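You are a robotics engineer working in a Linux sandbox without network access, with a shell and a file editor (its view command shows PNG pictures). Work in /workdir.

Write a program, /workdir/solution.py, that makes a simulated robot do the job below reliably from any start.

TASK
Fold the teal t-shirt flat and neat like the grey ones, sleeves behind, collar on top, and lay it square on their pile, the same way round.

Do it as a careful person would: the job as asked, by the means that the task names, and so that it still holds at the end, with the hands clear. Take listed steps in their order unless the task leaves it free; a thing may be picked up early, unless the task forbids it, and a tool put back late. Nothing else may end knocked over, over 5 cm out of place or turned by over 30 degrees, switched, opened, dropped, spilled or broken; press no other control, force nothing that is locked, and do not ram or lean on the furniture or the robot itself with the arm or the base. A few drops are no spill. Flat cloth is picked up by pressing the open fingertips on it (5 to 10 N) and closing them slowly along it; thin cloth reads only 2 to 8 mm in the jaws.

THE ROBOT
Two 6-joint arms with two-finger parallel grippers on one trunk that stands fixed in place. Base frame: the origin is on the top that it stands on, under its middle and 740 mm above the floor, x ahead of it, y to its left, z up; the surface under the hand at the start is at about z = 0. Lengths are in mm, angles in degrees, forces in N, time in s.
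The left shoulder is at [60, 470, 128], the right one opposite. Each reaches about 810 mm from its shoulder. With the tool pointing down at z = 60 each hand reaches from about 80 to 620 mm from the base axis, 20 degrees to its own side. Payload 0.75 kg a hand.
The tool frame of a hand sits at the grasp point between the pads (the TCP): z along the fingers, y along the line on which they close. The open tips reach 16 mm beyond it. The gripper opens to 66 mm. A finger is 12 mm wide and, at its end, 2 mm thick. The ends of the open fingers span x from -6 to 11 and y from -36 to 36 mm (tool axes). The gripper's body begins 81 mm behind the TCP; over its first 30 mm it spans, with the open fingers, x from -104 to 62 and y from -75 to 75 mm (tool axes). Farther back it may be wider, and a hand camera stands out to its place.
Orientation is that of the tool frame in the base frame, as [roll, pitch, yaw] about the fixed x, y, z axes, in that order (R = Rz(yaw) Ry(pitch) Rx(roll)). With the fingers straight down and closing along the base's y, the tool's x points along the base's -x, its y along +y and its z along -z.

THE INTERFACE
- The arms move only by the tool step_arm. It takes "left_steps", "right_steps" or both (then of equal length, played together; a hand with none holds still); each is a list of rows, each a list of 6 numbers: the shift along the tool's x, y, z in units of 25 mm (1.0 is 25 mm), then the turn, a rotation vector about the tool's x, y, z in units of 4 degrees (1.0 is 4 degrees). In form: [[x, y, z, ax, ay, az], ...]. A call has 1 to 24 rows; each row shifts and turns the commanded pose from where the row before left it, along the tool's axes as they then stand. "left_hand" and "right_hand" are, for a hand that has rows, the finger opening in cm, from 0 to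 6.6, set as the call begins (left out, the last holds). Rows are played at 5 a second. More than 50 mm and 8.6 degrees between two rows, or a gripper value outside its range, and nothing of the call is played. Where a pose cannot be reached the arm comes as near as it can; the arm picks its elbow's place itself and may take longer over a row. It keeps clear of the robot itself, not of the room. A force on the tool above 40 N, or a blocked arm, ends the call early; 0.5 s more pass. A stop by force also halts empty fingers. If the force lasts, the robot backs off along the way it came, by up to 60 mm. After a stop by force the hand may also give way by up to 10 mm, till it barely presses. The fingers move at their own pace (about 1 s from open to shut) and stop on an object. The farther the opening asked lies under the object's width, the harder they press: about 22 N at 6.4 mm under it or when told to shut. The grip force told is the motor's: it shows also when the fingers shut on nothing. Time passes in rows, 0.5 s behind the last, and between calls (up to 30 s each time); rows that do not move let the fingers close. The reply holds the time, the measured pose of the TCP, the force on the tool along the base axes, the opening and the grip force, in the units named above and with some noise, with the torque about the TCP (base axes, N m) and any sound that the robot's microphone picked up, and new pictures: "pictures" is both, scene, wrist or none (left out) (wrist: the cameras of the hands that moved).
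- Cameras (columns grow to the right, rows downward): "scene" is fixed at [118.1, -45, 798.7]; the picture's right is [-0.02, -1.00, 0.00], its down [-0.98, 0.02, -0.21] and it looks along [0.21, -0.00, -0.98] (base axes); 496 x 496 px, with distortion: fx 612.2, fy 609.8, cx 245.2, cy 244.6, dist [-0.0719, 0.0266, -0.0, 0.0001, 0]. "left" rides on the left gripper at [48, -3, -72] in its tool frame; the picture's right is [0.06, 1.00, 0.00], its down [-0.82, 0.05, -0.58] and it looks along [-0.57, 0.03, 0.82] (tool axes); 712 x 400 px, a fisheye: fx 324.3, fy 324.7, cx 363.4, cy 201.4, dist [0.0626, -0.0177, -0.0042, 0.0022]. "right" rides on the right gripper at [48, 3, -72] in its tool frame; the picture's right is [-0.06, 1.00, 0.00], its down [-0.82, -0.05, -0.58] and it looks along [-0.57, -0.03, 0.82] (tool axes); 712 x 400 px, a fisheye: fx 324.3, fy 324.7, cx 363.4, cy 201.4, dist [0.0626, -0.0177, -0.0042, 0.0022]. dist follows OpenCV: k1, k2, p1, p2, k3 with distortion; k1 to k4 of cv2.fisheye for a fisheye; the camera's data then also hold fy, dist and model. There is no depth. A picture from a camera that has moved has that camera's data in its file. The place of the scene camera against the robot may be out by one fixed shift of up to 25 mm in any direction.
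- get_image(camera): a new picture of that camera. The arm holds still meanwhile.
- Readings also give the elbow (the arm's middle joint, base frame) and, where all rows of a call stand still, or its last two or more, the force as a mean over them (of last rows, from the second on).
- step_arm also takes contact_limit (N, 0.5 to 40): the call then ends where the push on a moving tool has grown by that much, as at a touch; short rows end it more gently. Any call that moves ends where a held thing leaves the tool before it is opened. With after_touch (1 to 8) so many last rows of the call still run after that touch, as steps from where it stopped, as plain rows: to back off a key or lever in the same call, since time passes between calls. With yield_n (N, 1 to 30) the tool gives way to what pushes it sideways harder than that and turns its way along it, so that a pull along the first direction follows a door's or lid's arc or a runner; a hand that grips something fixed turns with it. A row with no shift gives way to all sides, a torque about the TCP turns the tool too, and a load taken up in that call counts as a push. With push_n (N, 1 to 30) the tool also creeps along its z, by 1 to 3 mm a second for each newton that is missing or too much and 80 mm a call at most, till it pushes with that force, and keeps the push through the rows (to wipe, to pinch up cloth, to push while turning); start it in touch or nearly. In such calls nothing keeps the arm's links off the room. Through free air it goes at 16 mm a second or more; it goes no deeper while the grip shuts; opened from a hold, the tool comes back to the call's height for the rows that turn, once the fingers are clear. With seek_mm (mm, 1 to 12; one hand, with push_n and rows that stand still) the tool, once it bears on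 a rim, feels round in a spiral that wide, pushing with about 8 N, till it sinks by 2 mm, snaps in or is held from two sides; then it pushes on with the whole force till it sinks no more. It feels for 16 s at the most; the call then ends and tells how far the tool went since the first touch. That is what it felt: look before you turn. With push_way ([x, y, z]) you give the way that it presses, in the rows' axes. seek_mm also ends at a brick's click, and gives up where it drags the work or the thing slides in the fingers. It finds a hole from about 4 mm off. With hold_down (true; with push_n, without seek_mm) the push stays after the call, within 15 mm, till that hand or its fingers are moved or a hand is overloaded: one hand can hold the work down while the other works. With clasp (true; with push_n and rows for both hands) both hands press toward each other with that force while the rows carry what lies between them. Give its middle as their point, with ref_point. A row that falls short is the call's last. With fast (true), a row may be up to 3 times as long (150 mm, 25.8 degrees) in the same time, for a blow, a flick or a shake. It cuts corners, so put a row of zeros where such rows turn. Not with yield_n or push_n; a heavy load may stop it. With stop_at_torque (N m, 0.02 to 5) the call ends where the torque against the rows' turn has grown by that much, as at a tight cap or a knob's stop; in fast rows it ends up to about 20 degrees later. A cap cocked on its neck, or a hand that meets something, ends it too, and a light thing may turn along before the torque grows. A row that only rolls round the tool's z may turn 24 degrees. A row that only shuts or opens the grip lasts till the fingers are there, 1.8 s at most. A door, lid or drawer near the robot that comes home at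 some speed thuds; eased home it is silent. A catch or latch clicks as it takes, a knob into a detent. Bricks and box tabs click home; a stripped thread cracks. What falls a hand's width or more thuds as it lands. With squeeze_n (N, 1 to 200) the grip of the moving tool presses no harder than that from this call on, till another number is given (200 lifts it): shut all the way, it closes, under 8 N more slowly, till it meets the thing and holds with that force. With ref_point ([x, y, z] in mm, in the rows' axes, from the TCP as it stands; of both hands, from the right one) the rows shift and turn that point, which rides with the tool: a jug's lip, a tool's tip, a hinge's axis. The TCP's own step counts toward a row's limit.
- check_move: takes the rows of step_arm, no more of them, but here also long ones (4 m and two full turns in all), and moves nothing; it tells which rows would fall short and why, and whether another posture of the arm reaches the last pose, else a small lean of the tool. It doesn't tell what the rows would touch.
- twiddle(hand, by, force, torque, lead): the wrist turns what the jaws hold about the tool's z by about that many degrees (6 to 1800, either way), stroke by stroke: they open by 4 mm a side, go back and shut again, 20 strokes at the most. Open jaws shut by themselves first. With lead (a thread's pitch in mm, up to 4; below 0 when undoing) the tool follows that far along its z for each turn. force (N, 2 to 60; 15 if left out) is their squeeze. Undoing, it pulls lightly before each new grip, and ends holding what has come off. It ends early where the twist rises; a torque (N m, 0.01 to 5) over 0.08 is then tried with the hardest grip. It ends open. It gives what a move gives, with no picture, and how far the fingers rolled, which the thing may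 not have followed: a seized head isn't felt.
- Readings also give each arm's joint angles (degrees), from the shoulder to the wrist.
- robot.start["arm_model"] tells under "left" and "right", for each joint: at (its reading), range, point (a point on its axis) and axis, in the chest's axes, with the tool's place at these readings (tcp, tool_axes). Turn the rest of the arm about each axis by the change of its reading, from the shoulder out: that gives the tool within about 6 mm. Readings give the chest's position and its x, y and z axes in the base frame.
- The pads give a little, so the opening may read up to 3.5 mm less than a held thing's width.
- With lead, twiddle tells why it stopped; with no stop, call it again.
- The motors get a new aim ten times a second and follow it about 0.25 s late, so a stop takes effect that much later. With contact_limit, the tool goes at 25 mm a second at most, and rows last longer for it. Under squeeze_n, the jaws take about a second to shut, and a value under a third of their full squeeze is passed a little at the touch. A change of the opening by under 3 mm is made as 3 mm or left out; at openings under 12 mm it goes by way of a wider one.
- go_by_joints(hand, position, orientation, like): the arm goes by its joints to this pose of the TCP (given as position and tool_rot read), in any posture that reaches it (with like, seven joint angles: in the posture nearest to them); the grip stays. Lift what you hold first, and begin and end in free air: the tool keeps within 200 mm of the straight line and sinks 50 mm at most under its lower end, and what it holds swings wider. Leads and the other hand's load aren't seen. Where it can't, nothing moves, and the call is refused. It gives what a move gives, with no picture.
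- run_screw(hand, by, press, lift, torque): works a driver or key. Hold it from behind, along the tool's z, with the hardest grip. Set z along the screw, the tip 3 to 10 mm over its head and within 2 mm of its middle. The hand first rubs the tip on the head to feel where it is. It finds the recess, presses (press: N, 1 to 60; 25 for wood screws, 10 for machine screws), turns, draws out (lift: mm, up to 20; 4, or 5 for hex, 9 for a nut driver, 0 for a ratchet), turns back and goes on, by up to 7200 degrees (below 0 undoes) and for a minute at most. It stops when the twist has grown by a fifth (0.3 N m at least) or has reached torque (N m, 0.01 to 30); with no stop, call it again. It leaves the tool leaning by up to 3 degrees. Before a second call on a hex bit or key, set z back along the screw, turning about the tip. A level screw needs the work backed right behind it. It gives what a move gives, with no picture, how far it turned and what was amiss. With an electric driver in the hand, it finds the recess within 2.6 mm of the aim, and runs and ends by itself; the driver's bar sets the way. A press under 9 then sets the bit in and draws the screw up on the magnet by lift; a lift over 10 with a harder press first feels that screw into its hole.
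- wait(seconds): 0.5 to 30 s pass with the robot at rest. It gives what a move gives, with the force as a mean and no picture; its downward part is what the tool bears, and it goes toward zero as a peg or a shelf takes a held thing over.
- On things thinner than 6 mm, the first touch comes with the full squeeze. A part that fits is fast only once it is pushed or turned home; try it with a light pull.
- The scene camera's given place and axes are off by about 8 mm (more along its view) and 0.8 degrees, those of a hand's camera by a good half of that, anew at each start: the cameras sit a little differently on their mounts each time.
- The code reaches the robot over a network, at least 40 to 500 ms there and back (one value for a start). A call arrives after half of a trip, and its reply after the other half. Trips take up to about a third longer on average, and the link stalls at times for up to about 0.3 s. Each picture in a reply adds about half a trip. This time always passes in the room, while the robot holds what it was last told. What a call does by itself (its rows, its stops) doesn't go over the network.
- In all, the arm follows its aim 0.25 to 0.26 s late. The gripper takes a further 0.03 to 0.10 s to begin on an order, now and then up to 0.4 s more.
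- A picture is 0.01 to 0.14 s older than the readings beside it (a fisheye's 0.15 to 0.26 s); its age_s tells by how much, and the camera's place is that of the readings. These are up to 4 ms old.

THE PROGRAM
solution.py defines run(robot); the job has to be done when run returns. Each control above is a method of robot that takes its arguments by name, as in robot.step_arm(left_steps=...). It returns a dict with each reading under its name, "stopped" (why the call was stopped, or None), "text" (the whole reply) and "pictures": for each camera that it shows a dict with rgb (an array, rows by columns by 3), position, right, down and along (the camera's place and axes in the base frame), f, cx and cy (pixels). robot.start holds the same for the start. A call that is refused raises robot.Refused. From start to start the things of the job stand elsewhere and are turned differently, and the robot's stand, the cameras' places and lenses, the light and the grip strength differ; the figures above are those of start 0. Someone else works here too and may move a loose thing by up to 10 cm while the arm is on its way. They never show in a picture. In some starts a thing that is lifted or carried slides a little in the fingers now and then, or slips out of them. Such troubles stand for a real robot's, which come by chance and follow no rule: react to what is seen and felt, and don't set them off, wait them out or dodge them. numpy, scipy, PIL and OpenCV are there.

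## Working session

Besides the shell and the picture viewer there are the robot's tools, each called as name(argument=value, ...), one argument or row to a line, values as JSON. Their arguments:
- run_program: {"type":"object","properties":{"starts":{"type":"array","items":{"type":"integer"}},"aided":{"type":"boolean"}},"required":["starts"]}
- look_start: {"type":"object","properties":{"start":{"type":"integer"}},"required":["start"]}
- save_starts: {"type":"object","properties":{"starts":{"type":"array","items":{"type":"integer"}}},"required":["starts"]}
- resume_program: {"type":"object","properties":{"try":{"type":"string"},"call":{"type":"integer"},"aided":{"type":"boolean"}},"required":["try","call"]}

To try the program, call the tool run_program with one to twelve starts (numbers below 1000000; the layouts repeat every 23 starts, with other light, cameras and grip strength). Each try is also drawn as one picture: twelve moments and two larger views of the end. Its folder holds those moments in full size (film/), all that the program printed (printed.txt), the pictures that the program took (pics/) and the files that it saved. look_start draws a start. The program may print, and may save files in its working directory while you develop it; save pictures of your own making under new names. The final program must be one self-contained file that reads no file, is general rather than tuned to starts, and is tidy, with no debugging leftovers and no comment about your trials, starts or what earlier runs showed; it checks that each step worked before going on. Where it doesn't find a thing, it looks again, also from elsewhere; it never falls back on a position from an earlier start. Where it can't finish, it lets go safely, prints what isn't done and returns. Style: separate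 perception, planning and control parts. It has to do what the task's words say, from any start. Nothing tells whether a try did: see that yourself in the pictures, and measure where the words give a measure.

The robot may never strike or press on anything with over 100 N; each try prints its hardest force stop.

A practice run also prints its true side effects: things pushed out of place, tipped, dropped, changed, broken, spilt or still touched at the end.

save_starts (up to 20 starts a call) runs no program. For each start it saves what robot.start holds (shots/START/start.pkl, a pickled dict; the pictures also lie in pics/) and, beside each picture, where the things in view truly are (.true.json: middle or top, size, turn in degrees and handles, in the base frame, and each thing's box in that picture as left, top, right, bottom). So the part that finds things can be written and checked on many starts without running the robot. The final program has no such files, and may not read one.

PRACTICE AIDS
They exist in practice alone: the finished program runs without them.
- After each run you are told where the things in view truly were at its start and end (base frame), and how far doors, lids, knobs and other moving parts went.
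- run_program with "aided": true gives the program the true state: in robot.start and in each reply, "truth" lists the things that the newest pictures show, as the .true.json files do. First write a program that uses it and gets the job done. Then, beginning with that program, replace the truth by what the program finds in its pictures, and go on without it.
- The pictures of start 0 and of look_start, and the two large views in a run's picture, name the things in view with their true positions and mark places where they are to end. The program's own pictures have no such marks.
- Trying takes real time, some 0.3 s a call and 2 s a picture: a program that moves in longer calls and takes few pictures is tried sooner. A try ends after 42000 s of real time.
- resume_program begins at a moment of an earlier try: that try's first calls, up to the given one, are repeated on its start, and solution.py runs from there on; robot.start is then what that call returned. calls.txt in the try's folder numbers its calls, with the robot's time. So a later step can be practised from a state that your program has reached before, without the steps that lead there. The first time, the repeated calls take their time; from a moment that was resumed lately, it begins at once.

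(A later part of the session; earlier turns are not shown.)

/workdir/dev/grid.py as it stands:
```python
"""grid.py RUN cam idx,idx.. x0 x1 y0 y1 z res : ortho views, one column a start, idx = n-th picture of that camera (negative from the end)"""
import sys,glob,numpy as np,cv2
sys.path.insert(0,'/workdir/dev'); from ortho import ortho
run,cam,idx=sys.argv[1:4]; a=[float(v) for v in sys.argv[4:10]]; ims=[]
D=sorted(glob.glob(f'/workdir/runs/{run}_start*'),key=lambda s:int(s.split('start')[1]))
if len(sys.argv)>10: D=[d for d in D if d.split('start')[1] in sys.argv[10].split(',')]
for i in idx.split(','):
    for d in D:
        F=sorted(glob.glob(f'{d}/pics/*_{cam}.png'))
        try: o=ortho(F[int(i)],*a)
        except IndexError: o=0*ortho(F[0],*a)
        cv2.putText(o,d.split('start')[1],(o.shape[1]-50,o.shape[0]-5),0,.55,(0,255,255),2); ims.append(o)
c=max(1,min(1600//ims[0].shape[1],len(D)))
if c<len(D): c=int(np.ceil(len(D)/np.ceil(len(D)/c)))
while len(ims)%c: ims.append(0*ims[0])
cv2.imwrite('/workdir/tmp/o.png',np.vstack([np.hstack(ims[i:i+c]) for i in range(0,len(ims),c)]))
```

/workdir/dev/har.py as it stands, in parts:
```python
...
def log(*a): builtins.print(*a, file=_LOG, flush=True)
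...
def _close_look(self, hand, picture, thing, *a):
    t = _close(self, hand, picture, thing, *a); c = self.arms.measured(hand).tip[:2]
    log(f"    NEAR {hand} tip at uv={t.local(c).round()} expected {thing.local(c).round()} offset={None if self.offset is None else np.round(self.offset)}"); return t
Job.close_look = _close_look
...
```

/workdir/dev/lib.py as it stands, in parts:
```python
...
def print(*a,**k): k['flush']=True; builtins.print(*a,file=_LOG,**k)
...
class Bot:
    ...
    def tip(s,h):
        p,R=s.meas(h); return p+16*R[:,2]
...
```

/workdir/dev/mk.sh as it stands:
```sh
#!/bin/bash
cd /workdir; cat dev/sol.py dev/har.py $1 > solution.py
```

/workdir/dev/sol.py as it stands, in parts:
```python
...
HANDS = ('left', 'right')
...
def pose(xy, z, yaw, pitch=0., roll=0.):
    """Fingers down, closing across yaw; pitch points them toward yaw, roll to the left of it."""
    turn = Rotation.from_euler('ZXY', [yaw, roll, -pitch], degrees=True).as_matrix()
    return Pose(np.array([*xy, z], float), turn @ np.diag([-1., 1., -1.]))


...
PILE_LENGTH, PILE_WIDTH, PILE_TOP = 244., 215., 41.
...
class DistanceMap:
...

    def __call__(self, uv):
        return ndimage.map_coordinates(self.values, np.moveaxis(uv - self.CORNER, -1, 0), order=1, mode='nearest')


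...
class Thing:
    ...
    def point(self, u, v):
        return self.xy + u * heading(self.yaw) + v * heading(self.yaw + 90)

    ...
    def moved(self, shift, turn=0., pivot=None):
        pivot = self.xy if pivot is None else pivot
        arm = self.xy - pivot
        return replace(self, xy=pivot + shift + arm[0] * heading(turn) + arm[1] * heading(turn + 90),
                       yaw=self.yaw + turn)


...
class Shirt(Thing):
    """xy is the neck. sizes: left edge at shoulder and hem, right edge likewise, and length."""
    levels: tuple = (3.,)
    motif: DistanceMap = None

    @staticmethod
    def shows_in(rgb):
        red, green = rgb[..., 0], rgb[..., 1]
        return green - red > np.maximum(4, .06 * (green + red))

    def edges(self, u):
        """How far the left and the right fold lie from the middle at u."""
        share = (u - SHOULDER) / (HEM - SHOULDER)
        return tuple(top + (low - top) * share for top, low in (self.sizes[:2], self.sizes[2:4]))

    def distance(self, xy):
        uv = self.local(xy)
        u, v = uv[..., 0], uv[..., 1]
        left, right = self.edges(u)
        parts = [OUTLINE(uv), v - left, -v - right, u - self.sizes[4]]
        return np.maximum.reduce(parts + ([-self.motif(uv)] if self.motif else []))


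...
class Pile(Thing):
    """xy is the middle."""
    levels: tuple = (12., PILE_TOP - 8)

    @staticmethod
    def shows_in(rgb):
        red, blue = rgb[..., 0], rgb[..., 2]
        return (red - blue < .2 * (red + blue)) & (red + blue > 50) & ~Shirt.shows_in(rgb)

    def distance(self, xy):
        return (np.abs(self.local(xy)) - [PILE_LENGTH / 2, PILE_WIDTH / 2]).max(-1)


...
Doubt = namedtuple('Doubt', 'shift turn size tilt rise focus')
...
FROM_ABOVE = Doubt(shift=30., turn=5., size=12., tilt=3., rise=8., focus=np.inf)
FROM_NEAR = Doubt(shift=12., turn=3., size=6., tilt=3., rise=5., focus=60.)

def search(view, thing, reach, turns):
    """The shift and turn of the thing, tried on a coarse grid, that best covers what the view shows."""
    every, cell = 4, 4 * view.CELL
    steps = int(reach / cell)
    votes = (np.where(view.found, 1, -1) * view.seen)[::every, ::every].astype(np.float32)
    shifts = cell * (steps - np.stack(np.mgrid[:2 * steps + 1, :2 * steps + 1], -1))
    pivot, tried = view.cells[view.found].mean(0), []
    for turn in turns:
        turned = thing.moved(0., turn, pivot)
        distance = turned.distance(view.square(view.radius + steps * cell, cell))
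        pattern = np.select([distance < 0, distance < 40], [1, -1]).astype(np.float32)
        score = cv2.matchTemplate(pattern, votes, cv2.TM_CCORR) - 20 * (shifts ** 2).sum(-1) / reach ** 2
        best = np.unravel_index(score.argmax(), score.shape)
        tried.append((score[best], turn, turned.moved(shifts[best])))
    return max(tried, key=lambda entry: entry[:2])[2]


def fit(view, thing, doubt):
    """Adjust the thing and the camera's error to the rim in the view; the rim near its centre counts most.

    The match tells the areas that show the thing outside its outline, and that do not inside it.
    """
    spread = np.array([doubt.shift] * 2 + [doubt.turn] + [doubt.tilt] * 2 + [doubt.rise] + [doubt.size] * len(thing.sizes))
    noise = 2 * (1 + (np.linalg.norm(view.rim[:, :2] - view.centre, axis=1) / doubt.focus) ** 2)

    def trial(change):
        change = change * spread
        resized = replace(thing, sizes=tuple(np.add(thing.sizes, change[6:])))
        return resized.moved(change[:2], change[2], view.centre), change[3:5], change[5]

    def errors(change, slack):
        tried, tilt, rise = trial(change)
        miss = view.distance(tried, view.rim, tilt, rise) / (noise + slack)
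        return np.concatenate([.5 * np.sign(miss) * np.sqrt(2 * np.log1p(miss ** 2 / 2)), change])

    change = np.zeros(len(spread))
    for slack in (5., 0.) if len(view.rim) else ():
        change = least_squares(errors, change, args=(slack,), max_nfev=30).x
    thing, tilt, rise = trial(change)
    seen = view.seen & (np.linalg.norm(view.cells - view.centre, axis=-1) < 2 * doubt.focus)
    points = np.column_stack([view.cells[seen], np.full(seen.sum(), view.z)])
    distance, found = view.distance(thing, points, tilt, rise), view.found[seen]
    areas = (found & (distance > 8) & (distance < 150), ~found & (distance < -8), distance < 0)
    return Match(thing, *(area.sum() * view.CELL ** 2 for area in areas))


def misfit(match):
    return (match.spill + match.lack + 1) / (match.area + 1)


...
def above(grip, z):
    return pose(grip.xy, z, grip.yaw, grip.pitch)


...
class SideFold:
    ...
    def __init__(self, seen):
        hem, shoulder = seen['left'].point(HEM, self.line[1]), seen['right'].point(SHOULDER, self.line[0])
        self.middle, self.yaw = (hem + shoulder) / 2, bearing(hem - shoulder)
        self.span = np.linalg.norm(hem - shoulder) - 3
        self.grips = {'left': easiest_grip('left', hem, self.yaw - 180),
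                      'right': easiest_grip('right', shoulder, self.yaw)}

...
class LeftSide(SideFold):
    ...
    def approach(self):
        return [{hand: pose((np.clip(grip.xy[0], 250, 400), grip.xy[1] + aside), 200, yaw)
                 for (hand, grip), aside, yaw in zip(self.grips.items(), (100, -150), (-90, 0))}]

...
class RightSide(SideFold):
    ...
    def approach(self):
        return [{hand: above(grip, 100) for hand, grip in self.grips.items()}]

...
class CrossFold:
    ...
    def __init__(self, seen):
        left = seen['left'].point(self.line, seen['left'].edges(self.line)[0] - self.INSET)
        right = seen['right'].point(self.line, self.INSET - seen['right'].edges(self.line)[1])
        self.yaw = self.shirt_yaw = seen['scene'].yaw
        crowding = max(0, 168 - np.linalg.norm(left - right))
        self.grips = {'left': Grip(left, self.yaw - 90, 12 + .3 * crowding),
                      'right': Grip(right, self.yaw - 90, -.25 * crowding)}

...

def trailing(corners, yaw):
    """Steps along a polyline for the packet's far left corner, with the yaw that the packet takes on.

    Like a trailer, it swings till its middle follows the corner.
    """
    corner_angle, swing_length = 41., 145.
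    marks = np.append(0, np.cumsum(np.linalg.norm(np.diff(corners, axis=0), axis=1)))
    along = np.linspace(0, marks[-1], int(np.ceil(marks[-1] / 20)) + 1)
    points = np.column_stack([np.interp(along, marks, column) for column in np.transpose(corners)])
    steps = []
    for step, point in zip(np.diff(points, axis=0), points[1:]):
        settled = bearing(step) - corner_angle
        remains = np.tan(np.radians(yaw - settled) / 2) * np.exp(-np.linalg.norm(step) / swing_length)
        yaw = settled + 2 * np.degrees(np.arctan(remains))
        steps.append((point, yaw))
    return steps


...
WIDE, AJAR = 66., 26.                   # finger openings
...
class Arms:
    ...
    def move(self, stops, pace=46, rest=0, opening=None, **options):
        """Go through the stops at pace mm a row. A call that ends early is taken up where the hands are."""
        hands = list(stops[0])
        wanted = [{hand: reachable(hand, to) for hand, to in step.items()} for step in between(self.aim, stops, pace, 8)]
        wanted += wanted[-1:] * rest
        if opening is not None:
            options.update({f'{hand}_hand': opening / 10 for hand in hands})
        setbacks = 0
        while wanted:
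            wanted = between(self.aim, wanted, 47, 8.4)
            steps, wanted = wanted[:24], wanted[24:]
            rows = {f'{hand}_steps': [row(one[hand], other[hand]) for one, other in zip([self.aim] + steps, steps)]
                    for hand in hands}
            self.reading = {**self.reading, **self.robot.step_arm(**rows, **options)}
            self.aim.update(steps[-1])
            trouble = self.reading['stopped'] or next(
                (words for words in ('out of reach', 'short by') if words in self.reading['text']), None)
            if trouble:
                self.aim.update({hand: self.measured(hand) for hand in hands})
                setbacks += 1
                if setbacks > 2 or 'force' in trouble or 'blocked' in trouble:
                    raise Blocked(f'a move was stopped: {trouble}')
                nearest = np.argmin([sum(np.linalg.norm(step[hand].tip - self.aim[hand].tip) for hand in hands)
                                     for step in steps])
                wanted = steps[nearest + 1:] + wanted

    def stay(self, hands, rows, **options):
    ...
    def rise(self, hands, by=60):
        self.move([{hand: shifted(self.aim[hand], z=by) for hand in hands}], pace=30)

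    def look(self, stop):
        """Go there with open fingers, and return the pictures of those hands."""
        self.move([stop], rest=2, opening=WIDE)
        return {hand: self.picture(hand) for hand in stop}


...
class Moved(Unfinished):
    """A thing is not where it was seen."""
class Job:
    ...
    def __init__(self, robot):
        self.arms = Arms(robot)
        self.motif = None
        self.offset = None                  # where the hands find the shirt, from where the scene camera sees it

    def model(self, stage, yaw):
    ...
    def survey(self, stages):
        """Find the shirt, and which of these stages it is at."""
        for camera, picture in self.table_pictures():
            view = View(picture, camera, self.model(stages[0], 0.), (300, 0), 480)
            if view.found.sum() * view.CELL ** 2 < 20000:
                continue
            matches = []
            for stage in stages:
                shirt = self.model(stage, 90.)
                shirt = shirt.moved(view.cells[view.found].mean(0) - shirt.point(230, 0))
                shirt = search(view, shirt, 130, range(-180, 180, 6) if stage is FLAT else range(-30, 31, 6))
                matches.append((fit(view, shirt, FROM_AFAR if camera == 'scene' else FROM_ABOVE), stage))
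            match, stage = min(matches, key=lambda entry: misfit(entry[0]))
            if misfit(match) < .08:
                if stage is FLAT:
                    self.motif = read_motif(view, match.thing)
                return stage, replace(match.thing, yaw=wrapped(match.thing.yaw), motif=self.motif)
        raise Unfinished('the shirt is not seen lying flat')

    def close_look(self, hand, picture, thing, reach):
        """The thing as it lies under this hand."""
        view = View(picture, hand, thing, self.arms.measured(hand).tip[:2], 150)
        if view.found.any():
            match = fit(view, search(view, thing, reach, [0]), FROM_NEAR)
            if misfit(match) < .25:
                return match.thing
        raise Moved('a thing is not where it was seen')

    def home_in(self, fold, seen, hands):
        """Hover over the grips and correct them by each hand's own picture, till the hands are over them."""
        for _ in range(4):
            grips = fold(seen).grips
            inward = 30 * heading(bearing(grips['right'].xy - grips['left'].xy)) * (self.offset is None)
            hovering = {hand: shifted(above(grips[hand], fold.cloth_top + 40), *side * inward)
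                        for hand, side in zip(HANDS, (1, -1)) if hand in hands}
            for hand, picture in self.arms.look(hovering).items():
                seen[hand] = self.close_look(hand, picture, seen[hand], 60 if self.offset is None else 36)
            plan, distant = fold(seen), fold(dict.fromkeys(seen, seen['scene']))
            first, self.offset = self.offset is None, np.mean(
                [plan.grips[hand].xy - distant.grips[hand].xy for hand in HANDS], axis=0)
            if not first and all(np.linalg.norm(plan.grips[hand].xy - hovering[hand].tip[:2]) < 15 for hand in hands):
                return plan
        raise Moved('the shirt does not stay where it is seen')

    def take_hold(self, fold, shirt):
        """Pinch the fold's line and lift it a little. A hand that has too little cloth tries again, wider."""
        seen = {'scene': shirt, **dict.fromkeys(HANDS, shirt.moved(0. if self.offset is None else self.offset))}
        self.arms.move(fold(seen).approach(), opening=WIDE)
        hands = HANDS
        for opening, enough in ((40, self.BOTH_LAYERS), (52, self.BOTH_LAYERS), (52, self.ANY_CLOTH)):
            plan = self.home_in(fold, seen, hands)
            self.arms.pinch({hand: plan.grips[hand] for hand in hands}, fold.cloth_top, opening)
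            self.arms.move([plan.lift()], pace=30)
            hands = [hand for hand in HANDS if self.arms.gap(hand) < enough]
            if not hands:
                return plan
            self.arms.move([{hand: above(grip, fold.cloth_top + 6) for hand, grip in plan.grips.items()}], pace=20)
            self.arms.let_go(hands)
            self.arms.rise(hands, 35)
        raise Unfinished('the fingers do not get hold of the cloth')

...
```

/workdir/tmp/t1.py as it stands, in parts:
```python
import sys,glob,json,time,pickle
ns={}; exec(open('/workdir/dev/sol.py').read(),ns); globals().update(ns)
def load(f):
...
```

View /workdir/tmp/o.png

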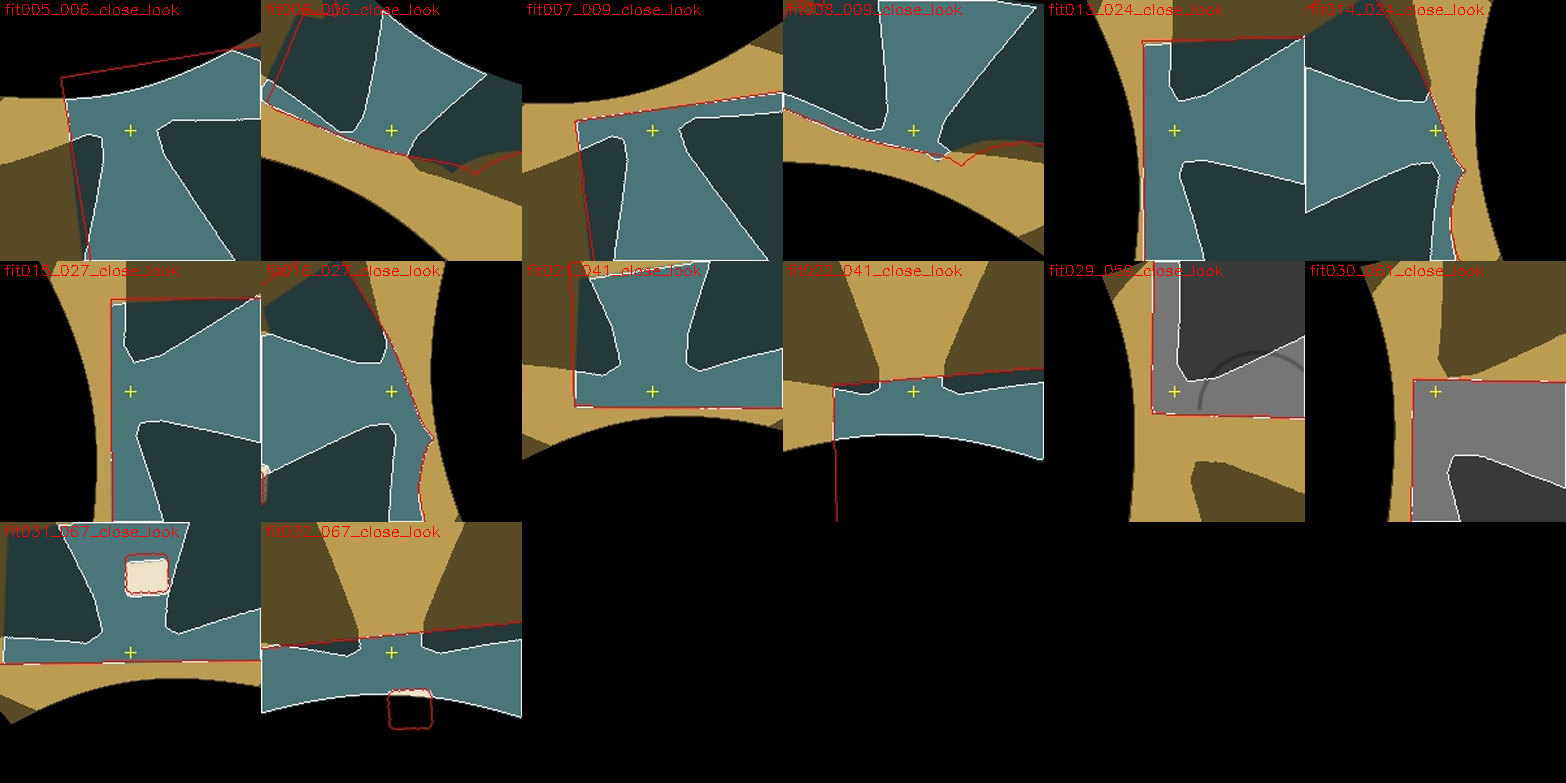

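```bash
cd /workdir; python3 - <<'E'
s=open('dev/sol.py').read()
def rep(a,b):
    global s
    assert s.count(a)==1,(s.count(a),a); s=s.replace(a,b)
rep('''    def __call__(self, uv):
''','''    def middle(self):
        return self.CORNER + np.unravel_index(self.values.argmin(), self.values.shape)

    def __call__(self, uv):
''')
a=s.index('    def home_in('); b=s.index('        hands = HANDS\n        for opening')
s=s[:a]+'''    def by_its_print(self, shirt):
        """The shirt, shifted to where a close look finds its print: the fixed camera may be centimetres out."""
        for _ in range(3 if shirt.motif else 0):
            spot = shirt.point(*shirt.motif.middle())
            picture = self.arms.look({'right': pose(spot + [10, 0], 60, 0)})['right']
            shift = self.close_look('right', picture, shirt, 54).point(*shirt.motif.middle()) - spot
            shirt = shirt.moved(shift)
            if np.linalg.norm(shift) < 15:
                break
        return shirt

    def home_in(self, fold, seen, hands):
        """Hover over the grips and correct them by each hand's own picture, till the hands are over them."""
        plan = fold(seen)
        for _ in range(3):
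            hovering = {hand: above(plan.grips[hand], fold.cloth_top + 45) for hand in hands}
            for hand, picture in self.arms.look(hovering).items():
                seen[hand] = self.close_look(hand, picture, seen[hand], 24)
            plan = fold(seen)
            if all(np.linalg.norm(plan.grips[hand].xy - hovering[hand].tip[:2]) < 15 for hand in hands):
                return plan
        raise Moved('the shirt does not stay where it is seen')

    def take_hold(self, fold, shirt):
        """Pinch the fold's line and lift it a little. A hand that has too little cloth tries again, wider."""
        seen = dict.fromkeys(('scene', *HANDS), self.by_its_print(shirt))
        self.arms.rise(['right'], 50)
        self.arms.move(fold(seen).approach(), opening=WIDE)
'''+s[b:]
rep('''        self.offset = None                  # where the hands find the shirt, from where the scene camera sees it
''','')
rep('self.yaw = self.shirt_yaw = ','self.yaw = ')
rep('''                if setbacks > 2 or''','''                if setbacks > 5 or''')
rep('''                nearest = np.argmin([sum(np.linalg.norm(step[hand].tip - self.aim[hand].tip) for hand in hands)
                                     for step in steps])
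                wanted = steps[nearest + 1:] + wanted
''','''                away = np.array([sum(np.linalg.norm(step[hand].tip - self.aim[hand].tip) for hand in hands)
                                 for step in steps])
                wanted = steps[np.flatnonzero(away < away.min() + 1)[-1] + 1:] + wanted
''')
rep('''            match, stage = min(matches, key=lambda entry: misfit(entry[0]))
            if misfit(match) < .08:
''','''            match, stage = min(matches, key=lambda entry: unlikeness(*entry))
            if unlikeness(match, stage) < .1:
''')
rep('''def trailing(corners''','''def unlikeness(match, stage):
    """How badly a fitted shirt agrees with the picture and with the sizes that the stage should have."""
    return misfit(match) + .002 * np.maximum(np.abs(np.subtract(match.thing.sizes, stage.sizes)) - 15, 0).sum()


def trailing(corners''')
open('dev/sol.py','w').write(s)
h=open('dev/har.py').read()
h=h.replace(' offset={None if self.offset is None else np.round(self.offset)}','')
open('dev/har.py','w').write(h)
E
dev/mk.sh; for S in 22 15; do S=$S MISS=.1 python3 dev/fake.py 2>&1 | grep "true uv\|NEAR\|Not done\|folded\|Error\|Trace" | cut -c1-100; done
```

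```text
    true uv [190.  10.] [-178. -424.]
    NEAR right tip at uv=[192.  14.] expected [216.  -1.]
    true uv [214.  -5.] [-152. -435.]
    NEAR right tip at uv=[215.  -1.] expected [216.  -1.]
    true uv [460.  91.] [  76. -301.]
    true uv [ 31. 103.] [-349. -357.]
    NEAR left tip at uv=[462.  98.] expected [461.  96.]
    NEAR right tip at uv=[ 40. 123.] expected [ 32. 106.]
    true uv [459.  89.] [  75. -303.]
    true uv [24. 86.] [-354. -375.]
    NEAR left tip at uv=[461.  96.] expected [461.  96.]
    NEAR right tip at uv=[ 38. 118.] expected [ 32. 106.]
    true uv [213.  13.] [-212. -640.]
    NEAR right tip at uv=[213.   9.] expected [205. -14.]
    true uv [204. -10.] [-188. -648.]
    NEAR right tip at uv=[205. -13.] expected [205. -14.]
    true uv [460. -76.] [-127. -391.]
    true uv [  30. -107.] [ -88. -821.]
    NEAR left tip at uv=[463. -70.] expected [461. -76.]
    NEAR right tip at uv=[  32. -107.] expected [  31. -111.]
    true uv [214.  17.] [-203. -640.]
    NEAR right tip at uv=[215.  14.] expected [206.  -9.]
    true uv [205.  -6.] [-180. -648.]
    NEAR right tip at uv=[205.  -9.] expected [206.  -9.]
    true uv [385.  85.] [-275. -469.]
    true uv [384. -58.] [-131. -468.]
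    NEAR left tip at uv=[390.  83.] expected [385.  84.]
    NEAR right tip at uv=[392. -61.] expected [385. -60.]
    true uv [ 674. -179.] [ -27. -153.]
    true uv [ 724. -184.] [ -24. -102.]
    true uv [ 907. -112.] [-102.   78.]
    NEAR left tip at uv=[-98.  81.] expected [-96.  90.]
    true uv [ 901. -318.] [104.  78.]
    NEAR left tip at uv=[108.  82.] expected [108.  90.]
    true uv [218.  18.] [-208. -616.]
    NEAR right tip at uv=[219.  15.] expected [206. -10.]
    true uv [205.  -7.] [-183. -628.]
    NEAR right tip at uv=[205. -10.] expected [206. -10.]
    true uv [228.  93.] [-284. -608.]
    true uv [227. -66.] [-124. -604.]
    NEAR left tip at uv=[230.  90.] expected [228.  90.]
    NEAR right tip at uv=[223. -68.] expected [228. -69.]
    true uv [  89. -103.] [ -23. -103.]
The shirt is folded and lies on the pile.
    true uv [193.  11.] [-176. -475.]
    NEAR right tip at uv=[196.  13.] expected [218.  -2.]
    true uv [214.  -5.] [-152. -486.]
    NEAR right tip at uv=[217.  -2.] expected [218.  -2.]
    true uv [459.  91.] [  66. -339.]
    true uv [ 30. 104.] [-355. -418.]
    NEAR left tip at uv=[461.  77.] expected [461.  96.]
    NEAR right tip at uv=[ 34. 110.] expected [ 32. 106.]
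    true uv [459. 110.] [  62. -321.]
    true uv [ 28. 101.] [-357. -423.]
    NEAR left tip at uv=[461. 112.] expected [461.  96.]
    NEAR right tip at uv=[ 31. 106.] expected [ 32. 106.]
    true uv [458.  94.] [  65. -337.]
    true uv [ 28. 101.] [-356. -422.]
    NEAR left tip at uv=[461. 100.] expected [461.  96.]
    NEAR right tip at uv=[ 32. 105.] expected [ 32. 106.]
    true uv [216.  15.] [-212. -537.]
    NEAR right tip at uv=[220.  11.] expected [208. -13.]
    true uv [204.  -9.] [-188. -549.]
    NEAR right tip at uv=[207. -13.] expected [208. -13.]
    true uv [457. -73.] [-129. -294.]
    true uv [  29. -104.] [ -89. -722.]
    NEAR left tip at uv=[460. -74.] expected [461. -74.]
    NEAR right tip at uv=[  32. -107.] expected [  32. -109.]
    true uv [216.  17.] [-202. -537.]
    NEAR right tip at uv=[219.  13.] expected [208. -10.]
    true uv [204.  -5.] [-179. -549.]
    NEAR right tip at uv=[207. -10.] expected [208. -10.]
    true uv [383.  85.] [-273. -371.]
    true uv [382. -58.] [-130. -370.]
    NEAR left tip at uv=[392.  81.] expected [385.  83.]
    NEAR right tip at uv=[389. -61.] expected [385. -60.]
    true uv [ 674. -180.] [-25. -53.]
    true uv [ 627. -176.] [ -27. -100.]
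    true uv [ 807. -107.] [-102.   78.]
    NEAR left tip at uv=[-98.  81.] expected [-96.  90.]
    true uv [ 801. -313.] [104.  79.]
    NEAR left tip at uv=[107.  83.] expected [108.  90.]
    true uv [218.  16.] [-205. -516.]
    NEAR right tip at uv=[220.  12.] expected [207. -11.]
    true uv [205.  -7.] [-181. -528.]
    NEAR right tip at uv=[207. -10.] expected [207. -11.]
    true uv [226.  92.] [-281. -510.]
    true uv [225. -68.] [-121. -506.]
    NEAR left tip at uv=[230.  88.] expected [228.  90.]
    NEAR right tip at uv=[222. -71.] expected [228. -71.]
    true uv [  86. -100.] [ -26. -100.]
The shirt is folded and lies on the pile.
```

```bash
cd /workdir; cat > dev/ed.py <<'E'
s=open('/workdir/dev/sol.py').read()
def rep(a,b):
    global s
    assert s.count(a)==1,(s.count(a),a); s=s.replace(a,b); open('/workdir/dev/sol.py','w').write(s)
def span(a,b,new):
    global s
    assert s.count(a)==1,(s.count(a),a); i=s.index(a); j=s.index(b,i+1); s=s[:i]+new+s[j:]; open('/workdir/dev/sol.py','w').write(s)
E
PYTHONPATH=dev python3 - <<'E'
from ed import *
rep('''thing, reach):
        """The thing as it lies under this hand."""''','''thing, reach=0):
        """The thing as it lies under this hand; with a reach, it is first searched for that far round."""''')
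rep("fit(view, search(view, thing, reach, [0]), FROM_NEAR)","fit(view, search(view, thing, reach, [0]) if reach else thing, FROM_NEAR)")
rep("seen[hand], 24)","seen[hand])")
rep("FROM_NEAR = Doubt(shift=12., turn=3., size=6.","FROM_NEAR = Doubt(shift=6., turn=3., size=5.")
rep("distance < 40], [1, -1])","distance < thing.SURROUND], [1, -1])")
rep('''    motif: DistanceMap = None
''','''    motif: DistanceMap = None
    SURROUND = np.inf                   # how far round it nothing has its colour
''')
rep('''    levels: tuple = (12., PILE_TOP - 8)
''','''    levels: tuple = (12., PILE_TOP - 8)
    SURROUND = 40.
''')
rep("for slack in (5., 0.) if","for slack in (8., 0.) if")
E
dev/mk.sh; for S in 22 15 12; do S=$S MISS=.1 python3 dev/fake.py 2>&1 | grep "true uv\|NEAR\|Not done\|folded\|Error\|Trace" | cut -c1-100 | sed -n '5,14p;$p'; done
```

```text
    true uv [461.  91.] [  76. -301.]
    true uv [ 32. 103.] [-349. -357.]
    NEAR left tip at uv=[462.  97.] expected [461.  96.]
    NEAR right tip at uv=[ 33. 107.] expected [ 32. 106.]
    true uv [211.  14.] [-212. -642.]
    NEAR right tip at uv=[213.  11.] expected [203. -14.]
    true uv [202. -10.] [-188. -651.]
    NEAR right tip at uv=[202. -14.] expected [203. -14.]
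    true uv [460. -75.] [-128. -391.]
    true uv [  28. -106.] [ -89. -823.]
The shirt is folded and lies on the pile.
    true uv [459.  91.] [  66. -339.]
    true uv [ 30. 104.] [-356. -418.]
    NEAR left tip at uv=[461.  97.] expected [461.  96.]
    NEAR right tip at uv=[ 32. 106.] expected [ 32. 106.]
    true uv [216.  14.] [-211. -537.]
    NEAR right tip at uv=[220.  10.] expected [208. -14.]
    true uv [204. -10.] [-187. -548.]
    NEAR right tip at uv=[207. -14.] expected [208. -14.]
    true uv [458. -72.] [-129. -294.]
    true uv [  29. -105.] [ -89. -722.]
The shirt is folded and lies on the pile.
    true uv [461.  90.] [ 122. -369.]
    true uv [ 32. 103.] [-306. -399.]
    NEAR left tip at uv=[465.  96.] expected [461.  96.]
    NEAR right tip at uv=[ 35. 106.] expected [ 32. 106.]
    true uv [209.  17.] [-213. -494.]
    NEAR right tip at uv=[211.  14.] expected [201. -10.]
    true uv [199.  -6.] [-190. -504.]
    NEAR right tip at uv=[200.  -9.] expected [201. -10.]
    true uv [461. -69.] [-131. -241.]
    true uv [  30. -103.] [ -90. -671.]
The shirt is folded and lies on the pile.
```

run_program(
  starts=[100,101,102,103,104,105,106,107,108,111,112,114],
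  aided=true,
)

```text
start 100: the program ran to its end; ended at 216 s after 103 calls; force stops 0; side effects: none; picture: runs/044_start100/film.png
truly, at the start (base frame, mm): teal t-shirt middle [293.0, -80.0, 2.0], its own corners (two of the hem, then the upper outer ends) [[580.0, -216.0, 2.0], [519.0, 143.0, 3.0], [122.0, 170.0, 3.0], [214.0, -371.0, 3.0]], the middle of its top edge [72.0, -117.0, 2.0], 100% lying open; folded grey t-shirt middle [430.0, 408.0, 31.0], turned 91.0 degrees; folded grey t-shirt middle [422.0, 403.0, 10.0], turned 89.0 degrees
truly, at the end (base frame, mm): teal t-shirt middle [437.0, 406.0, 54.0], its own corners (two of the hem, then the upper outer ends) [[331.0, 335.0, 49.0], [327.0, 457.0, 54.0], [384.0, 390.0, 54.0], [374.0, 436.0, 60.0]], the middle of its top edge [325.0, 418.0, 47.0], 29% lying open; folded grey t-shirt middle [439.0, 413.0, 31.0], turned 89.0 degrees; folded grey t-shirt middle [423.0, 404.0, 10.0], turned 88.0 degrees
The shirt is folded and lies on the pile.

start 101: the program ran to its end; ended at 193 s after 86 calls; force stops 0; side effects: none; picture: runs/044_start101/film.png
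truly, at the start (base frame, mm): teal t-shirt middle [307.0, -28.0, 2.0], its own corners (two of the hem, then the upper outer ends) [[571.0, -204.0, 2.0], [562.0, 161.0, 3.0], [173.0, 243.0, 3.0], [187.0, -306.0, 3.0]], the middle of its top edge [83.0, -34.0, 2.0], 100% lying open; folded grey t-shirt middle [430.0, 458.0, 31.0], turned 91.0 degrees; folded grey t-shirt middle [422.0, 453.0, 10.0], turned 89.0 degrees
truly, at the end (base frame, mm): teal t-shirt middle [425.0, 440.0, 53.0], its own corners (two of the hem, then the upper outer ends) [[312.0, 393.0, 48.0], [308.0, 455.0, 50.0], [375.0, 428.0, 47.0], [357.0, 471.0, 53.0]], the middle of its top edge [315.0, 442.0, 50.0], 28% lying open; folded grey t-shirt middle [422.0, 453.0, 10.0], turned 89.0 degrees
The shirt is folded and lies on the pile.

start 102: the program ran to its end; ended at 219 s after 118 calls; force stops 0; side effects: none; picture: runs/044_start102/film.png
truly, at the start (base frame, mm): teal t-shirt middle [296.0, -45.0, 2.0], its own corners (two of the hem, then the upper outer ends) [[599.0, -139.0, 2.0], [488.0, 208.0, 3.0], [92.0, 178.0, 2.0], [260.0, -345.0, 3.0]], the middle of its top edge [83.0, -113.0, 2.0], 100% lying open; folded grey t-shirt middle [430.0, 408.0, 31.0], turned 91.0 degrees; folded grey t-shirt middle [422.0, 403.0, 10.0], turned 89.0 degrees
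truly, at the end (base frame, mm): teal t-shirt middle [446.0, 389.0, 52.0], its own corners (two of the hem, then the upper outer ends) [[402.0, 340.0, 63.0], [351.0, 451.0, 50.0], [409.0, 349.0, 57.0], [385.0, 409.0, 55.0]], the middle of its top edge [326.0, 381.0, 29.0], 29% lying open; folded grey t-shirt middle [456.0, 427.0, 31.0], turned 89.0 degrees; folded grey t-shirt middle [424.0, 405.0, 10.0], turned 89.0 degrees
The shirt is folded and lies on the pile.

start 103: the program ran to its end; ended at 200 s after 105 calls; force stops 0; side effects: none; picture: runs/044_start103/film.png
truly, at the start (base frame, mm): teal t-shirt middle [319.0, -80.0, 2.0], its own corners (two of the hem, then the upper outer ends) [[572.0, -271.0, 2.0], [585.0, 93.0, 3.0], [202.0, 199.0, 3.0], [183.0, -350.0, 3.0]], the middle of its top edge [95.0, -72.0, 2.0], 100% lying open; folded grey t-shirt middle [430.0, 408.0, 31.0], turned 91.0 degrees; folded grey t-shirt middle [422.0, 403.0, 10.0], turned 89.0 degrees
truly, at the end (base frame, mm): teal t-shirt middle [430.0, 397.0, 53.0], its own corners (two of the hem, then the upper outer ends) [[348.0, 364.0, 46.0], [357.0, 421.0, 57.0], [381.0, 385.0, 59.0], [365.0, 417.0, 62.0]], the middle of its top edge [311.0, 419.0, 42.0], 30% lying open; folded grey t-shirt middle [440.0, 415.0, 31.0], turned 91.0 degrees; folded grey t-shirt middle [423.0, 405.0, 10.0], turned 88.0 degrees
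The shirt is folded and lies on the pile.

start 104: the program ran to its end; ended at 184 s after 90 calls; force stops 0; side effects: none; picture: runs/044_start104/film.png
truly, at the start (base frame, mm): teal t-shirt middle [334.0, -126.0, 2.0], its own corners (two of the hem, then the upper outer ends) [[613.0, -277.0, 2.0], [571.0, 85.0, 3.0], [177.0, 132.0, 3.0], [240.0, -413.0, 3.0]], the middle of its top edge [111.0, -152.0, 2.0], 100% lying open; folded grey t-shirt middle [430.0, 358.0, 31.0], turned 91.0 degrees; folded grey t-shirt middle [422.0, 353.0, 10.0], turned 89.0 degrees
truly, at the end (base frame, mm): teal t-shirt middle [433.0, 347.0, 57.0], its own corners (two of the hem, then the upper outer ends) [[325.0, 276.0, 47.0], [348.0, 356.0, 59.0], [394.0, 303.0, 50.0], [392.0, 367.0, 56.0]], the middle of its top edge [317.0, 365.0, 45.0], 27% lying open; folded grey t-shirt middle [431.0, 358.0, 31.0], turned 91.0 degrees; folded grey t-shirt middle [422.0, 353.0, 10.0], turned 89.0 degrees
The shirt is folded and lies on the pile.

start 105: the program ran to its end; ended at 185 s after 94 calls; force stops 0; side effects: none; picture: runs/044_start105/film.png
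truly, at the start (base frame, mm): teal t-shirt middle [319.0, -33.0, 2.0], its own corners (two of the hem, then the upper outer ends) [[577.0, -217.0, 2.0], [580.0, 147.0, 3.0], [194.0, 242.0, 3.0], [190.0, -306.0, 3.0]], the middle of its top edge [95.0, -31.0, 2.0], 100% lying open; folded grey t-shirt middle [430.0, 408.0, 31.0], turned 91.0 degrees; folded grey t-shirt middle [422.0, 403.0, 10.0], turned 89.0 degrees
truly, at the end (base frame, mm): teal t-shirt middle [424.0, 396.0, 54.0], its own corners (two of the hem, then the upper outer ends) [[355.0, 337.0, 60.0], [361.0, 457.0, 55.0], [370.0, 387.0, 47.0], [355.0, 420.0, 59.0]], the middle of its top edge [312.0, 404.0, 39.0], 28% lying open; folded grey t-shirt middle [440.0, 416.0, 31.0], turned 90.0 degrees; folded grey t-shirt middle [423.0, 405.0, 10.0], turned 88.0 degrees
Not done: a move was stopped: out of reach.

start 106: the program ran to its end; ended at 273 s after 129 calls; force stops 0; side effects: none; picture: runs/044_start106/film.png
truly, at the start (base frame, mm): teal t-shirt middle [342.0, -54.0, 2.0], its own corners (two of the hem, then the upper outer ends) [[622.0, -204.0, 2.0], [578.0, 158.0, 3.0], [183.0, 203.0, 2.0], [249.0, -342.0, 3.0]], the middle of its top edge [120.0, -81.0, 2.0], 100% lying open; folded grey t-shirt middle [430.0, 358.0, 31.0], turned 91.0 degrees; folded grey t-shirt middle [422.0, 353.0, 10.0], turned 89.0 degrees
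truly, at the end (base frame, mm): teal t-shirt middle [454.0, 363.0, 56.0], its own corners (two of the hem, then the upper outer ends) [[401.0, 321.0, 62.0], [378.0, 428.0, 58.0], [421.0, 332.0, 55.0], [386.0, 384.0, 48.0]], the middle of its top edge [339.0, 361.0, 49.0], 27% lying open; folded grey t-shirt middle [431.0, 358.0, 31.0], turned 91.0 degrees; folded grey t-shirt middle [422.0, 353.0, 10.0], turned 89.0 degrees
Not done: a move was stopped: out of reach.

start 107: the program ran to its end; ended at 189 s after 98 calls; force stops 0; side effects: none; picture: runs/044_start107/film.png
truly, at the start (base frame, mm): teal t-shirt middle [295.0, -73.0, 2.0], its own corners (two of the hem, then the upper outer ends) [[590.0, -190.0, 2.0], [506.0, 164.0, 3.0], [108.0, 164.0, 3.0], [235.0, -369.0, 3.0]], the middle of its top edge [77.0, -125.0, 2.0], 100% lying open; folded grey t-shirt middle [430.0, 408.0, 31.0], turned 91.0 degrees; folded grey t-shirt middle [422.0, 403.0, 10.0], turned 89.0 degrees
truly, at the end (base frame, mm): teal t-shirt middle [418.0, 408.0, 54.0], its own corners (two of the hem, then the upper outer ends) [[299.0, 347.0, 36.0], [373.0, 428.0, 50.0], [361.0, 408.0, 53.0], [342.0, 434.0, 60.0]], the middle of its top edge [311.0, 434.0, 37.0], 29% lying open; folded grey t-shirt middle [447.0, 420.0, 31.0], turned 89.0 degrees; folded grey t-shirt middle [426.0, 408.0, 10.0], turned 88.0 degrees
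Not done: a move was stopped: out of reach.

start 108: the program ran to its end; ended at 203 s after 98 calls; force stops 0; side effects: none; picture: runs/044_start108/film.png
truly, at the start (base frame, mm): teal t-shirt middle [336.0, -10.0, 2.0], its own corners (two of the hem, then the upper outer ends) [[602.0, -184.0, 2.0], [589.0, 180.0, 3.0], [200.0, 260.0, 3.0], [218.0, -289.0, 3.0]], the middle of its top edge [112.0, -18.0, 2.0], 100% lying open; folded grey t-shirt middle [430.0, 458.0, 31.0], turned 91.0 degrees; folded grey t-shirt middle [422.0, 453.0, 10.0], turned 89.0 degrees
truly, at the end (base frame, mm): teal t-shirt middle [427.0, 456.0, 54.0], its own corners (two of the hem, then the upper outer ends) [[328.0, 422.0, 50.0], [369.0, 503.0, 57.0], [366.0, 457.0, 49.0], [370.0, 504.0, 64.0]], the middle of its top edge [311.0, 470.0, 40.0], 29% lying open; folded grey t-shirt middle [422.0, 454.0, 10.0], turned 89.0 degrees
The shirt is folded and lies on the pile.

start 111: the program ran to its end; ended at 225 s after 109 calls; force stops 0; side effects: none; picture: runs/044_start111/film.png
truly, at the start (base frame, mm): teal t-shirt middle [287.0, 52.0, 2.0], its own corners (two of the hem, then the upper outer ends) [[572.0, -88.0, 2.0], [515.0, 273.0, 3.0], [119.0, 302.0, 3.0], [205.0, -239.0, 3.0]], the middle of its top edge [66.0, 16.0, 2.0], 100% lying open; folded grey t-shirt middle [430.0, 508.0, 31.0], turned 91.0 degrees; folded grey t-shirt middle [422.0, 503.0, 10.0], turned 89.0 degrees
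truly, at the end (base frame, mm): teal t-shirt middle [425.0, 508.0, 55.0], its own corners (two of the hem, then the upper outer ends) [[348.0, 416.0, 46.0], [342.0, 597.0, 50.0], [372.0, 484.0, 58.0], [345.0, 511.0, 45.0]], the middle of its top edge [309.0, 508.0, 21.0], 29% lying open; folded grey t-shirt middle [441.0, 516.0, 31.0], turned 89.0 degrees; folded grey t-shirt middle [424.0, 506.0, 10.0], turned 88.0 degrees
The shirt is folded and lies on the pile.

start 112: the program ran to its end; ended at 238 s after 114 calls; force stops 0; side effects: none; picture: runs/044_start112/film.png
truly, at the start (base frame, mm): teal t-shirt middle [310.0, -43.0, 2.0], its own corners (two of the hem, then the upper outer ends) [[591.0, -191.0, 2.0], [544.0, 171.0, 3.0], [149.0, 213.0, 3.0], [220.0, -332.0, 3.0]], the middle of its top edge [88.0, -72.0, 2.0], 100% lying open; folded grey t-shirt middle [380.0, 408.0, 31.0], turned 91.0 degrees; folded grey t-shirt middle [372.0, 403.0, 10.0], turned 89.0 degrees
truly, at the end (base frame, mm): teal t-shirt middle [380.0, 397.0, 55.0], its own corners (two of the hem, then the upper outer ends) [[293.0, 372.0, 51.0], [280.0, 428.0, 52.0], [311.0, 378.0, 53.0], [330.0, 426.0, 55.0]], the middle of its top edge [268.0, 396.0, 51.0], 28% lying open; folded grey t-shirt middle [387.0, 414.0, 31.0], turned 91.0 degrees; folded grey t-shirt middle [373.0, 405.0, 10.0], turned 89.0 degrees
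The shirt is folded and lies on the pile.

start 114: the program ran to its end; ended at 188 s after 100 calls; force stops 0; side effects: none; picture: runs/044_start114/film.png
truly, at the start (base frame, mm): teal t-shirt middle [294.0, 77.0, 2.0], its own corners (two of the hem, then the upper outer ends) [[582.0, -57.0, 2.0], [518.0, 302.0, 3.0], [121.0, 325.0, 3.0], [217.0, -215.0, 3.0]], the middle of its top edge [74.0, 38.0, 2.0], 100% lying open; folded grey t-shirt middle [430.0, 508.0, 31.0], turned 91.0 degrees; folded grey t-shirt middle [422.0, 503.0, 10.0], turned 89.0 degrees
truly, at the end (base frame, mm): teal t-shirt middle [428.0, 510.0, 54.0], its own corners (two of the hem, then the upper outer ends) [[395.0, 471.0, 59.0], [318.0, 548.0, 60.0], [391.0, 468.0, 66.0], [373.0, 559.0, 57.0]], the middle of its top edge [317.0, 521.0, 55.0], 26% lying open; folded grey t-shirt middle [433.0, 510.0, 31.0], turned 91.0 degrees; folded grey t-shirt middle [422.0, 503.0, 10.0], turned 89.0 degrees
Not done: a move was stopped: out of reach.
```

```bash
cd /workdir; grep -B1 TEXT runs/044_*/log.txt | cut -c1-250 | sed 's/runs.044_start//; s/.log.txt//' | grep -v '^--' | head -30; cat > dev/sum.py <<'E'
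import sys,glob,re
for d in sorted(glob.glob(f'/workdir/runs/{sys.argv[1]}_start*'),key=lambda s:int(s.split('start')[1])):
    L=open(d+'/log.txt').read().split('\n'); o=[]; prev=''; fits=[]; tz=''
    for l in L+['[0] end']:
        if l.startswith('VARIANT'): o.append(l[8:]+'\n   ')
        if 'TRUTH' in l: tz=re.search(r"top_z': (\d+)",l).group(1)
        m=re.match(r'    FIT \d+ Shirt .*yaw=(\S+) sizes=(\[.*\]) spill=(\d+) lack=(\d+).*mis=(\S+)',l)
        if m and 'table_pictures' in prev: fits.append((float(m.group(5)),m.group(1),eval(m.group(2)),m.group(3),m.group(4)))
        if l.startswith('['):
            if fits:
                f=min(fits); sz=[v for v in f[2] if v<590]; fits=[]
                if sz: o.append(f"[{','.join(map(str,sz))} s{f[3]} l{f[4]} z{tz}]")
            if re.search(r'/pinch 6 ',prev): o.append('/'.join(re.findall(r'gap=(\S+)',l)))
            prev=l
    print(d.split('start')[1],' '.join(o), re.findall(r'rt=(\d+)',' '.join(L))[-1]+'s')
E
python3 dev/sum.py 044; python3 dev/grid.py 044 left -1 230 640 220 700 55 1.25
```

```text
105-[87] inspect/look 24 t=178.3 rt=2123 | l [482 424 215] F=[6 0 2] gap=65.9 gf=0.1
105:    TEXT left hand out of reach, approached as far as the arm can: row 12 (row 12: joint 6 at its end (1 is at the shoulder); short by 5.0 mm and 5.0 degrees)
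105-[88] inspect/look 14 t=179.2 rt=2124 | l [482 423 215] F=[ 6 -1  1] gap=65.9 gf=0.1
105:    TEXT left hand out of reach, approached as far as the arm can: row 1 (row 1: joint 6 at its end (1 is at the shoulder); short by 7.0 mm and 5.0 degrees)
105-[89] inspect/look 14 t=180.1 rt=2125 | l [481 422 216] F=[6 0 2] gap=65.9 gf=0.0
105:    TEXT left hand out of reach, approached as far as the arm can: row 1 (row 1: joint 6 at its end (1 is at the shoulder); short by 8.0 mm and 6.0 degrees)
105-[90] inspect/look 14 t=180.9 rt=2127 | l [480 421 216] F=[7 0 2] gap=65.9 gf=0.1
105:    TEXT left hand out of reach, approached as far as the arm can: row 1 (row 1: joint 6 at its end (1 is at the shoulder); short by 8.0 mm and 6.0 degrees)
105-[91] inspect/look 14 t=181.8 rt=2128 | l [480 420 217] F=[4 0 2] gap=65.9 gf=0.1
105:    TEXT left hand out of reach, approached as far as the arm can: row 1 (row 1: joint 6 at its end (1 is at the shoulder); short by 7.0 mm and 6.0 degrees)
105-[92] inspect/look 14 t=182.7 rt=2129 | l [479 419 217] F=[ 6 -1  1] gap=65.9 gf=0.1
105:    TEXT left hand out of reach, approached as far as the arm can: row 1 (row 1: joint 6 at its end (1 is at the shoulder); short by 7.0 mm and 6.0 degrees)
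106-[122] inspect/look 24 t=264.7 rt=3076 | l [491 369 219] F=[6 0 2] gap=65.7 gf=0.1
106:    TEXT left hand out of reach, approached as far as the arm can: row 13 (row 13: joint 6 at its end (1 is at the shoulder); short by 7.0 mm and 6.0 degrees)
106-[123] inspect/look 13 t=265.8 rt=3077 | l [490 367 218] F=[ 3 -1  0] gap=65.7 gf=0.1
106:    TEXT left hand out of reach, approached as far as the arm can: row 1 (row 1: joint 6 at its end (1 is at the shoulder); short by 11.0 mm and 6.0 degrees)
106-[124] inspect/look 13 t=266.9 rt=3078 | l [490 365 220] F=[4 0 0] gap=65.7 gf=0.0
106:    TEXT left hand out of reach, approached as far as the arm can: row 1 (row 1: joint 6 at its end (1 is at the shoulder); short by 9.0 mm and 7.0 degrees)
106-[125] inspect/look 13 t=268.0 rt=3079 | l [489 364 220] F=[4 0 1] gap=65.7 gf=0.1
106:    TEXT left hand out of reach, approached as far as the arm can: row 1 (row 1: joint 6 at its end (1 is at the shoulder); short by 9.0 mm and 6.0 degrees)
106-[126] inspect/look 13 t=269.1 rt=3080 | l [489 363 221] F=[3 0 1] gap=65.7 gf=0.0
106:    TEXT left hand out of reach, approached as far as the arm can: row 1 (row 1: joint 6 at its end (1 is at the shoulder); short by 8.0 mm and 6.0 degrees)
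106-[127] inspect/look 13 t=270.2 rt=3081 | l [488 362 223] F=[ 6 -2  2] gap=65.7 gf=0.1
106:    TEXT left hand out of reach, approached as far as the arm can: row 1 (row 1: joint 6 at its end (1 is at the shoulder); short by 7.0 mm and 6.0 degrees)
107-[91] inspect/look 24 t=181.4 rt=2129 | l [481 421 216] F=[5 0 2] gap=65.9 gf=0.1
107:    TEXT left hand out of reach, approached as far as the arm can: row 12 (row 12: joint 6 at its end (1 is at the shoulder); short by 4.0 mm and 4.0 degrees)
107-[92] inspect/look 14 t=182.3 rt=2131 | l [481 421 216] F=[5 0 2] gap=65.9 gf=0.1
107:    TEXT left hand out of reach, approached as far as the arm can: row 1 (row 1: joint 6 at its end (1 is at the shoulder); short by 8.0 mm and 7.0 degrees)
107-[93] inspect/look 14 t=183.3 rt=2132 | l [480 419 216] F=[ 3  0 -1] gap=65.9 gf=0.3
107:    TEXT left hand out of reach, approached as far as the arm can: row 1 (row 1: joint 6 at its end (1 is at the shoulder); short by 8.0 mm and 7.0 degrees)
100 4.2/4.1 [112,94 s0 l0 z26] 4.2/4.2 [116,97,101,83 s0 l0 z24] 3.9/4.1 [116,96,106,80,382 s270 l214 z37] 2.6/3.6 6.5/3.6 2496s
101 3.9/3.9 [106,92 s0 l0 z21] 3.3/3.6 [107,99,97,81 s0 l0 z23] 6.3/6.3 [109,100,97,83,390 s0 l0 z34] 4.2/6.9 2120s
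102 3.5/3.7 [116,109 s0 l81 z22] 3.5/3.7 [111,101,105,92 s92 l0 z24] 2.4/5.9 6.4/5.9 [104,111,111,77,390 s0 l83 z33] 2.6/6.6 6.6/6.6 2646s
103 4.0/3.2 [106,93 s0 l11 z29] 3.8/4.4 [114,106,107,81 s0 l0 z25] 2.0/3.2 4.8/3.2 [109,114,111,76,375 s0 l101 z35] 5.4/6.4 2358s
104 3.6/3.6 [102,94 s0 l0 z29] 4.3/3.6 [110,92,101,77 s0 l0 z25] 6.2/4.6 [106,97,105,72,380 s1015 l0 z39] 6.2/7.2 2157s
105 3.4/3.6 [107,92 s0 l0 z27] 4.1/3.2 [112,94,95,75,463 s27 l11 z23] 4.8/3.4 [114,105,99,79,391 s151 l0 z33] 3.6/4.2 2132s
106 3.4/3.1 [99,106 s0 l0 z24] 0.0/4.0 3.0/4.0 [107,101,105,88 s22 l0 z26] 3.6/6.9 [107,98,108,81,380 s106 l68 z37] 2.9/2.4 2.7/6.8 7.0/6.8 3084s
107 3.8/3.7 [105,96 s0 l0 z20] 3.8/3.5 [110,99,108,78 s0 l0 z28] 4.3/4.5 [114,98,109,71,386 s230 l27 z38] 3.2/5.0 2139s
108 3.5/3.8 [113,94 s0 l0 z20] 4.2/3.8 [120,100,97,69 s0 l20 z26] 2.2/3.8 6.7/3.8 [119,100,105,66,376 s326 l92 z44] 4.2/5.1 2530s
111 3.5/3.5 [112,106,175,169 s0 l9 z24] 2.1/4.2 3.5/4.2 [104,99,94,80 s0 l0 z28] 4.2/2.8 [101,102,92,81,400 s1370 l261 z40] 4.2/4.2 2330s
112 2.6/3.6 4.8/3.6 [106,74 s0 l0 z21] 3.1/4.1 [111,77,108,87 s0 l0 z24] 3.6/4.1 [107,80,113,83,378 s344 l2 z37] 3.6/2.2 3.6/6.7 2773s
114 4.0/3.6 [96,91 s0 l0 z21] 3.4/3.4 [104,101,102,69 s0 l0 z22] 4.8/3.8 [103,101,103,73,375 s0 l0 z37] 6.9/3.4 1985s
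```

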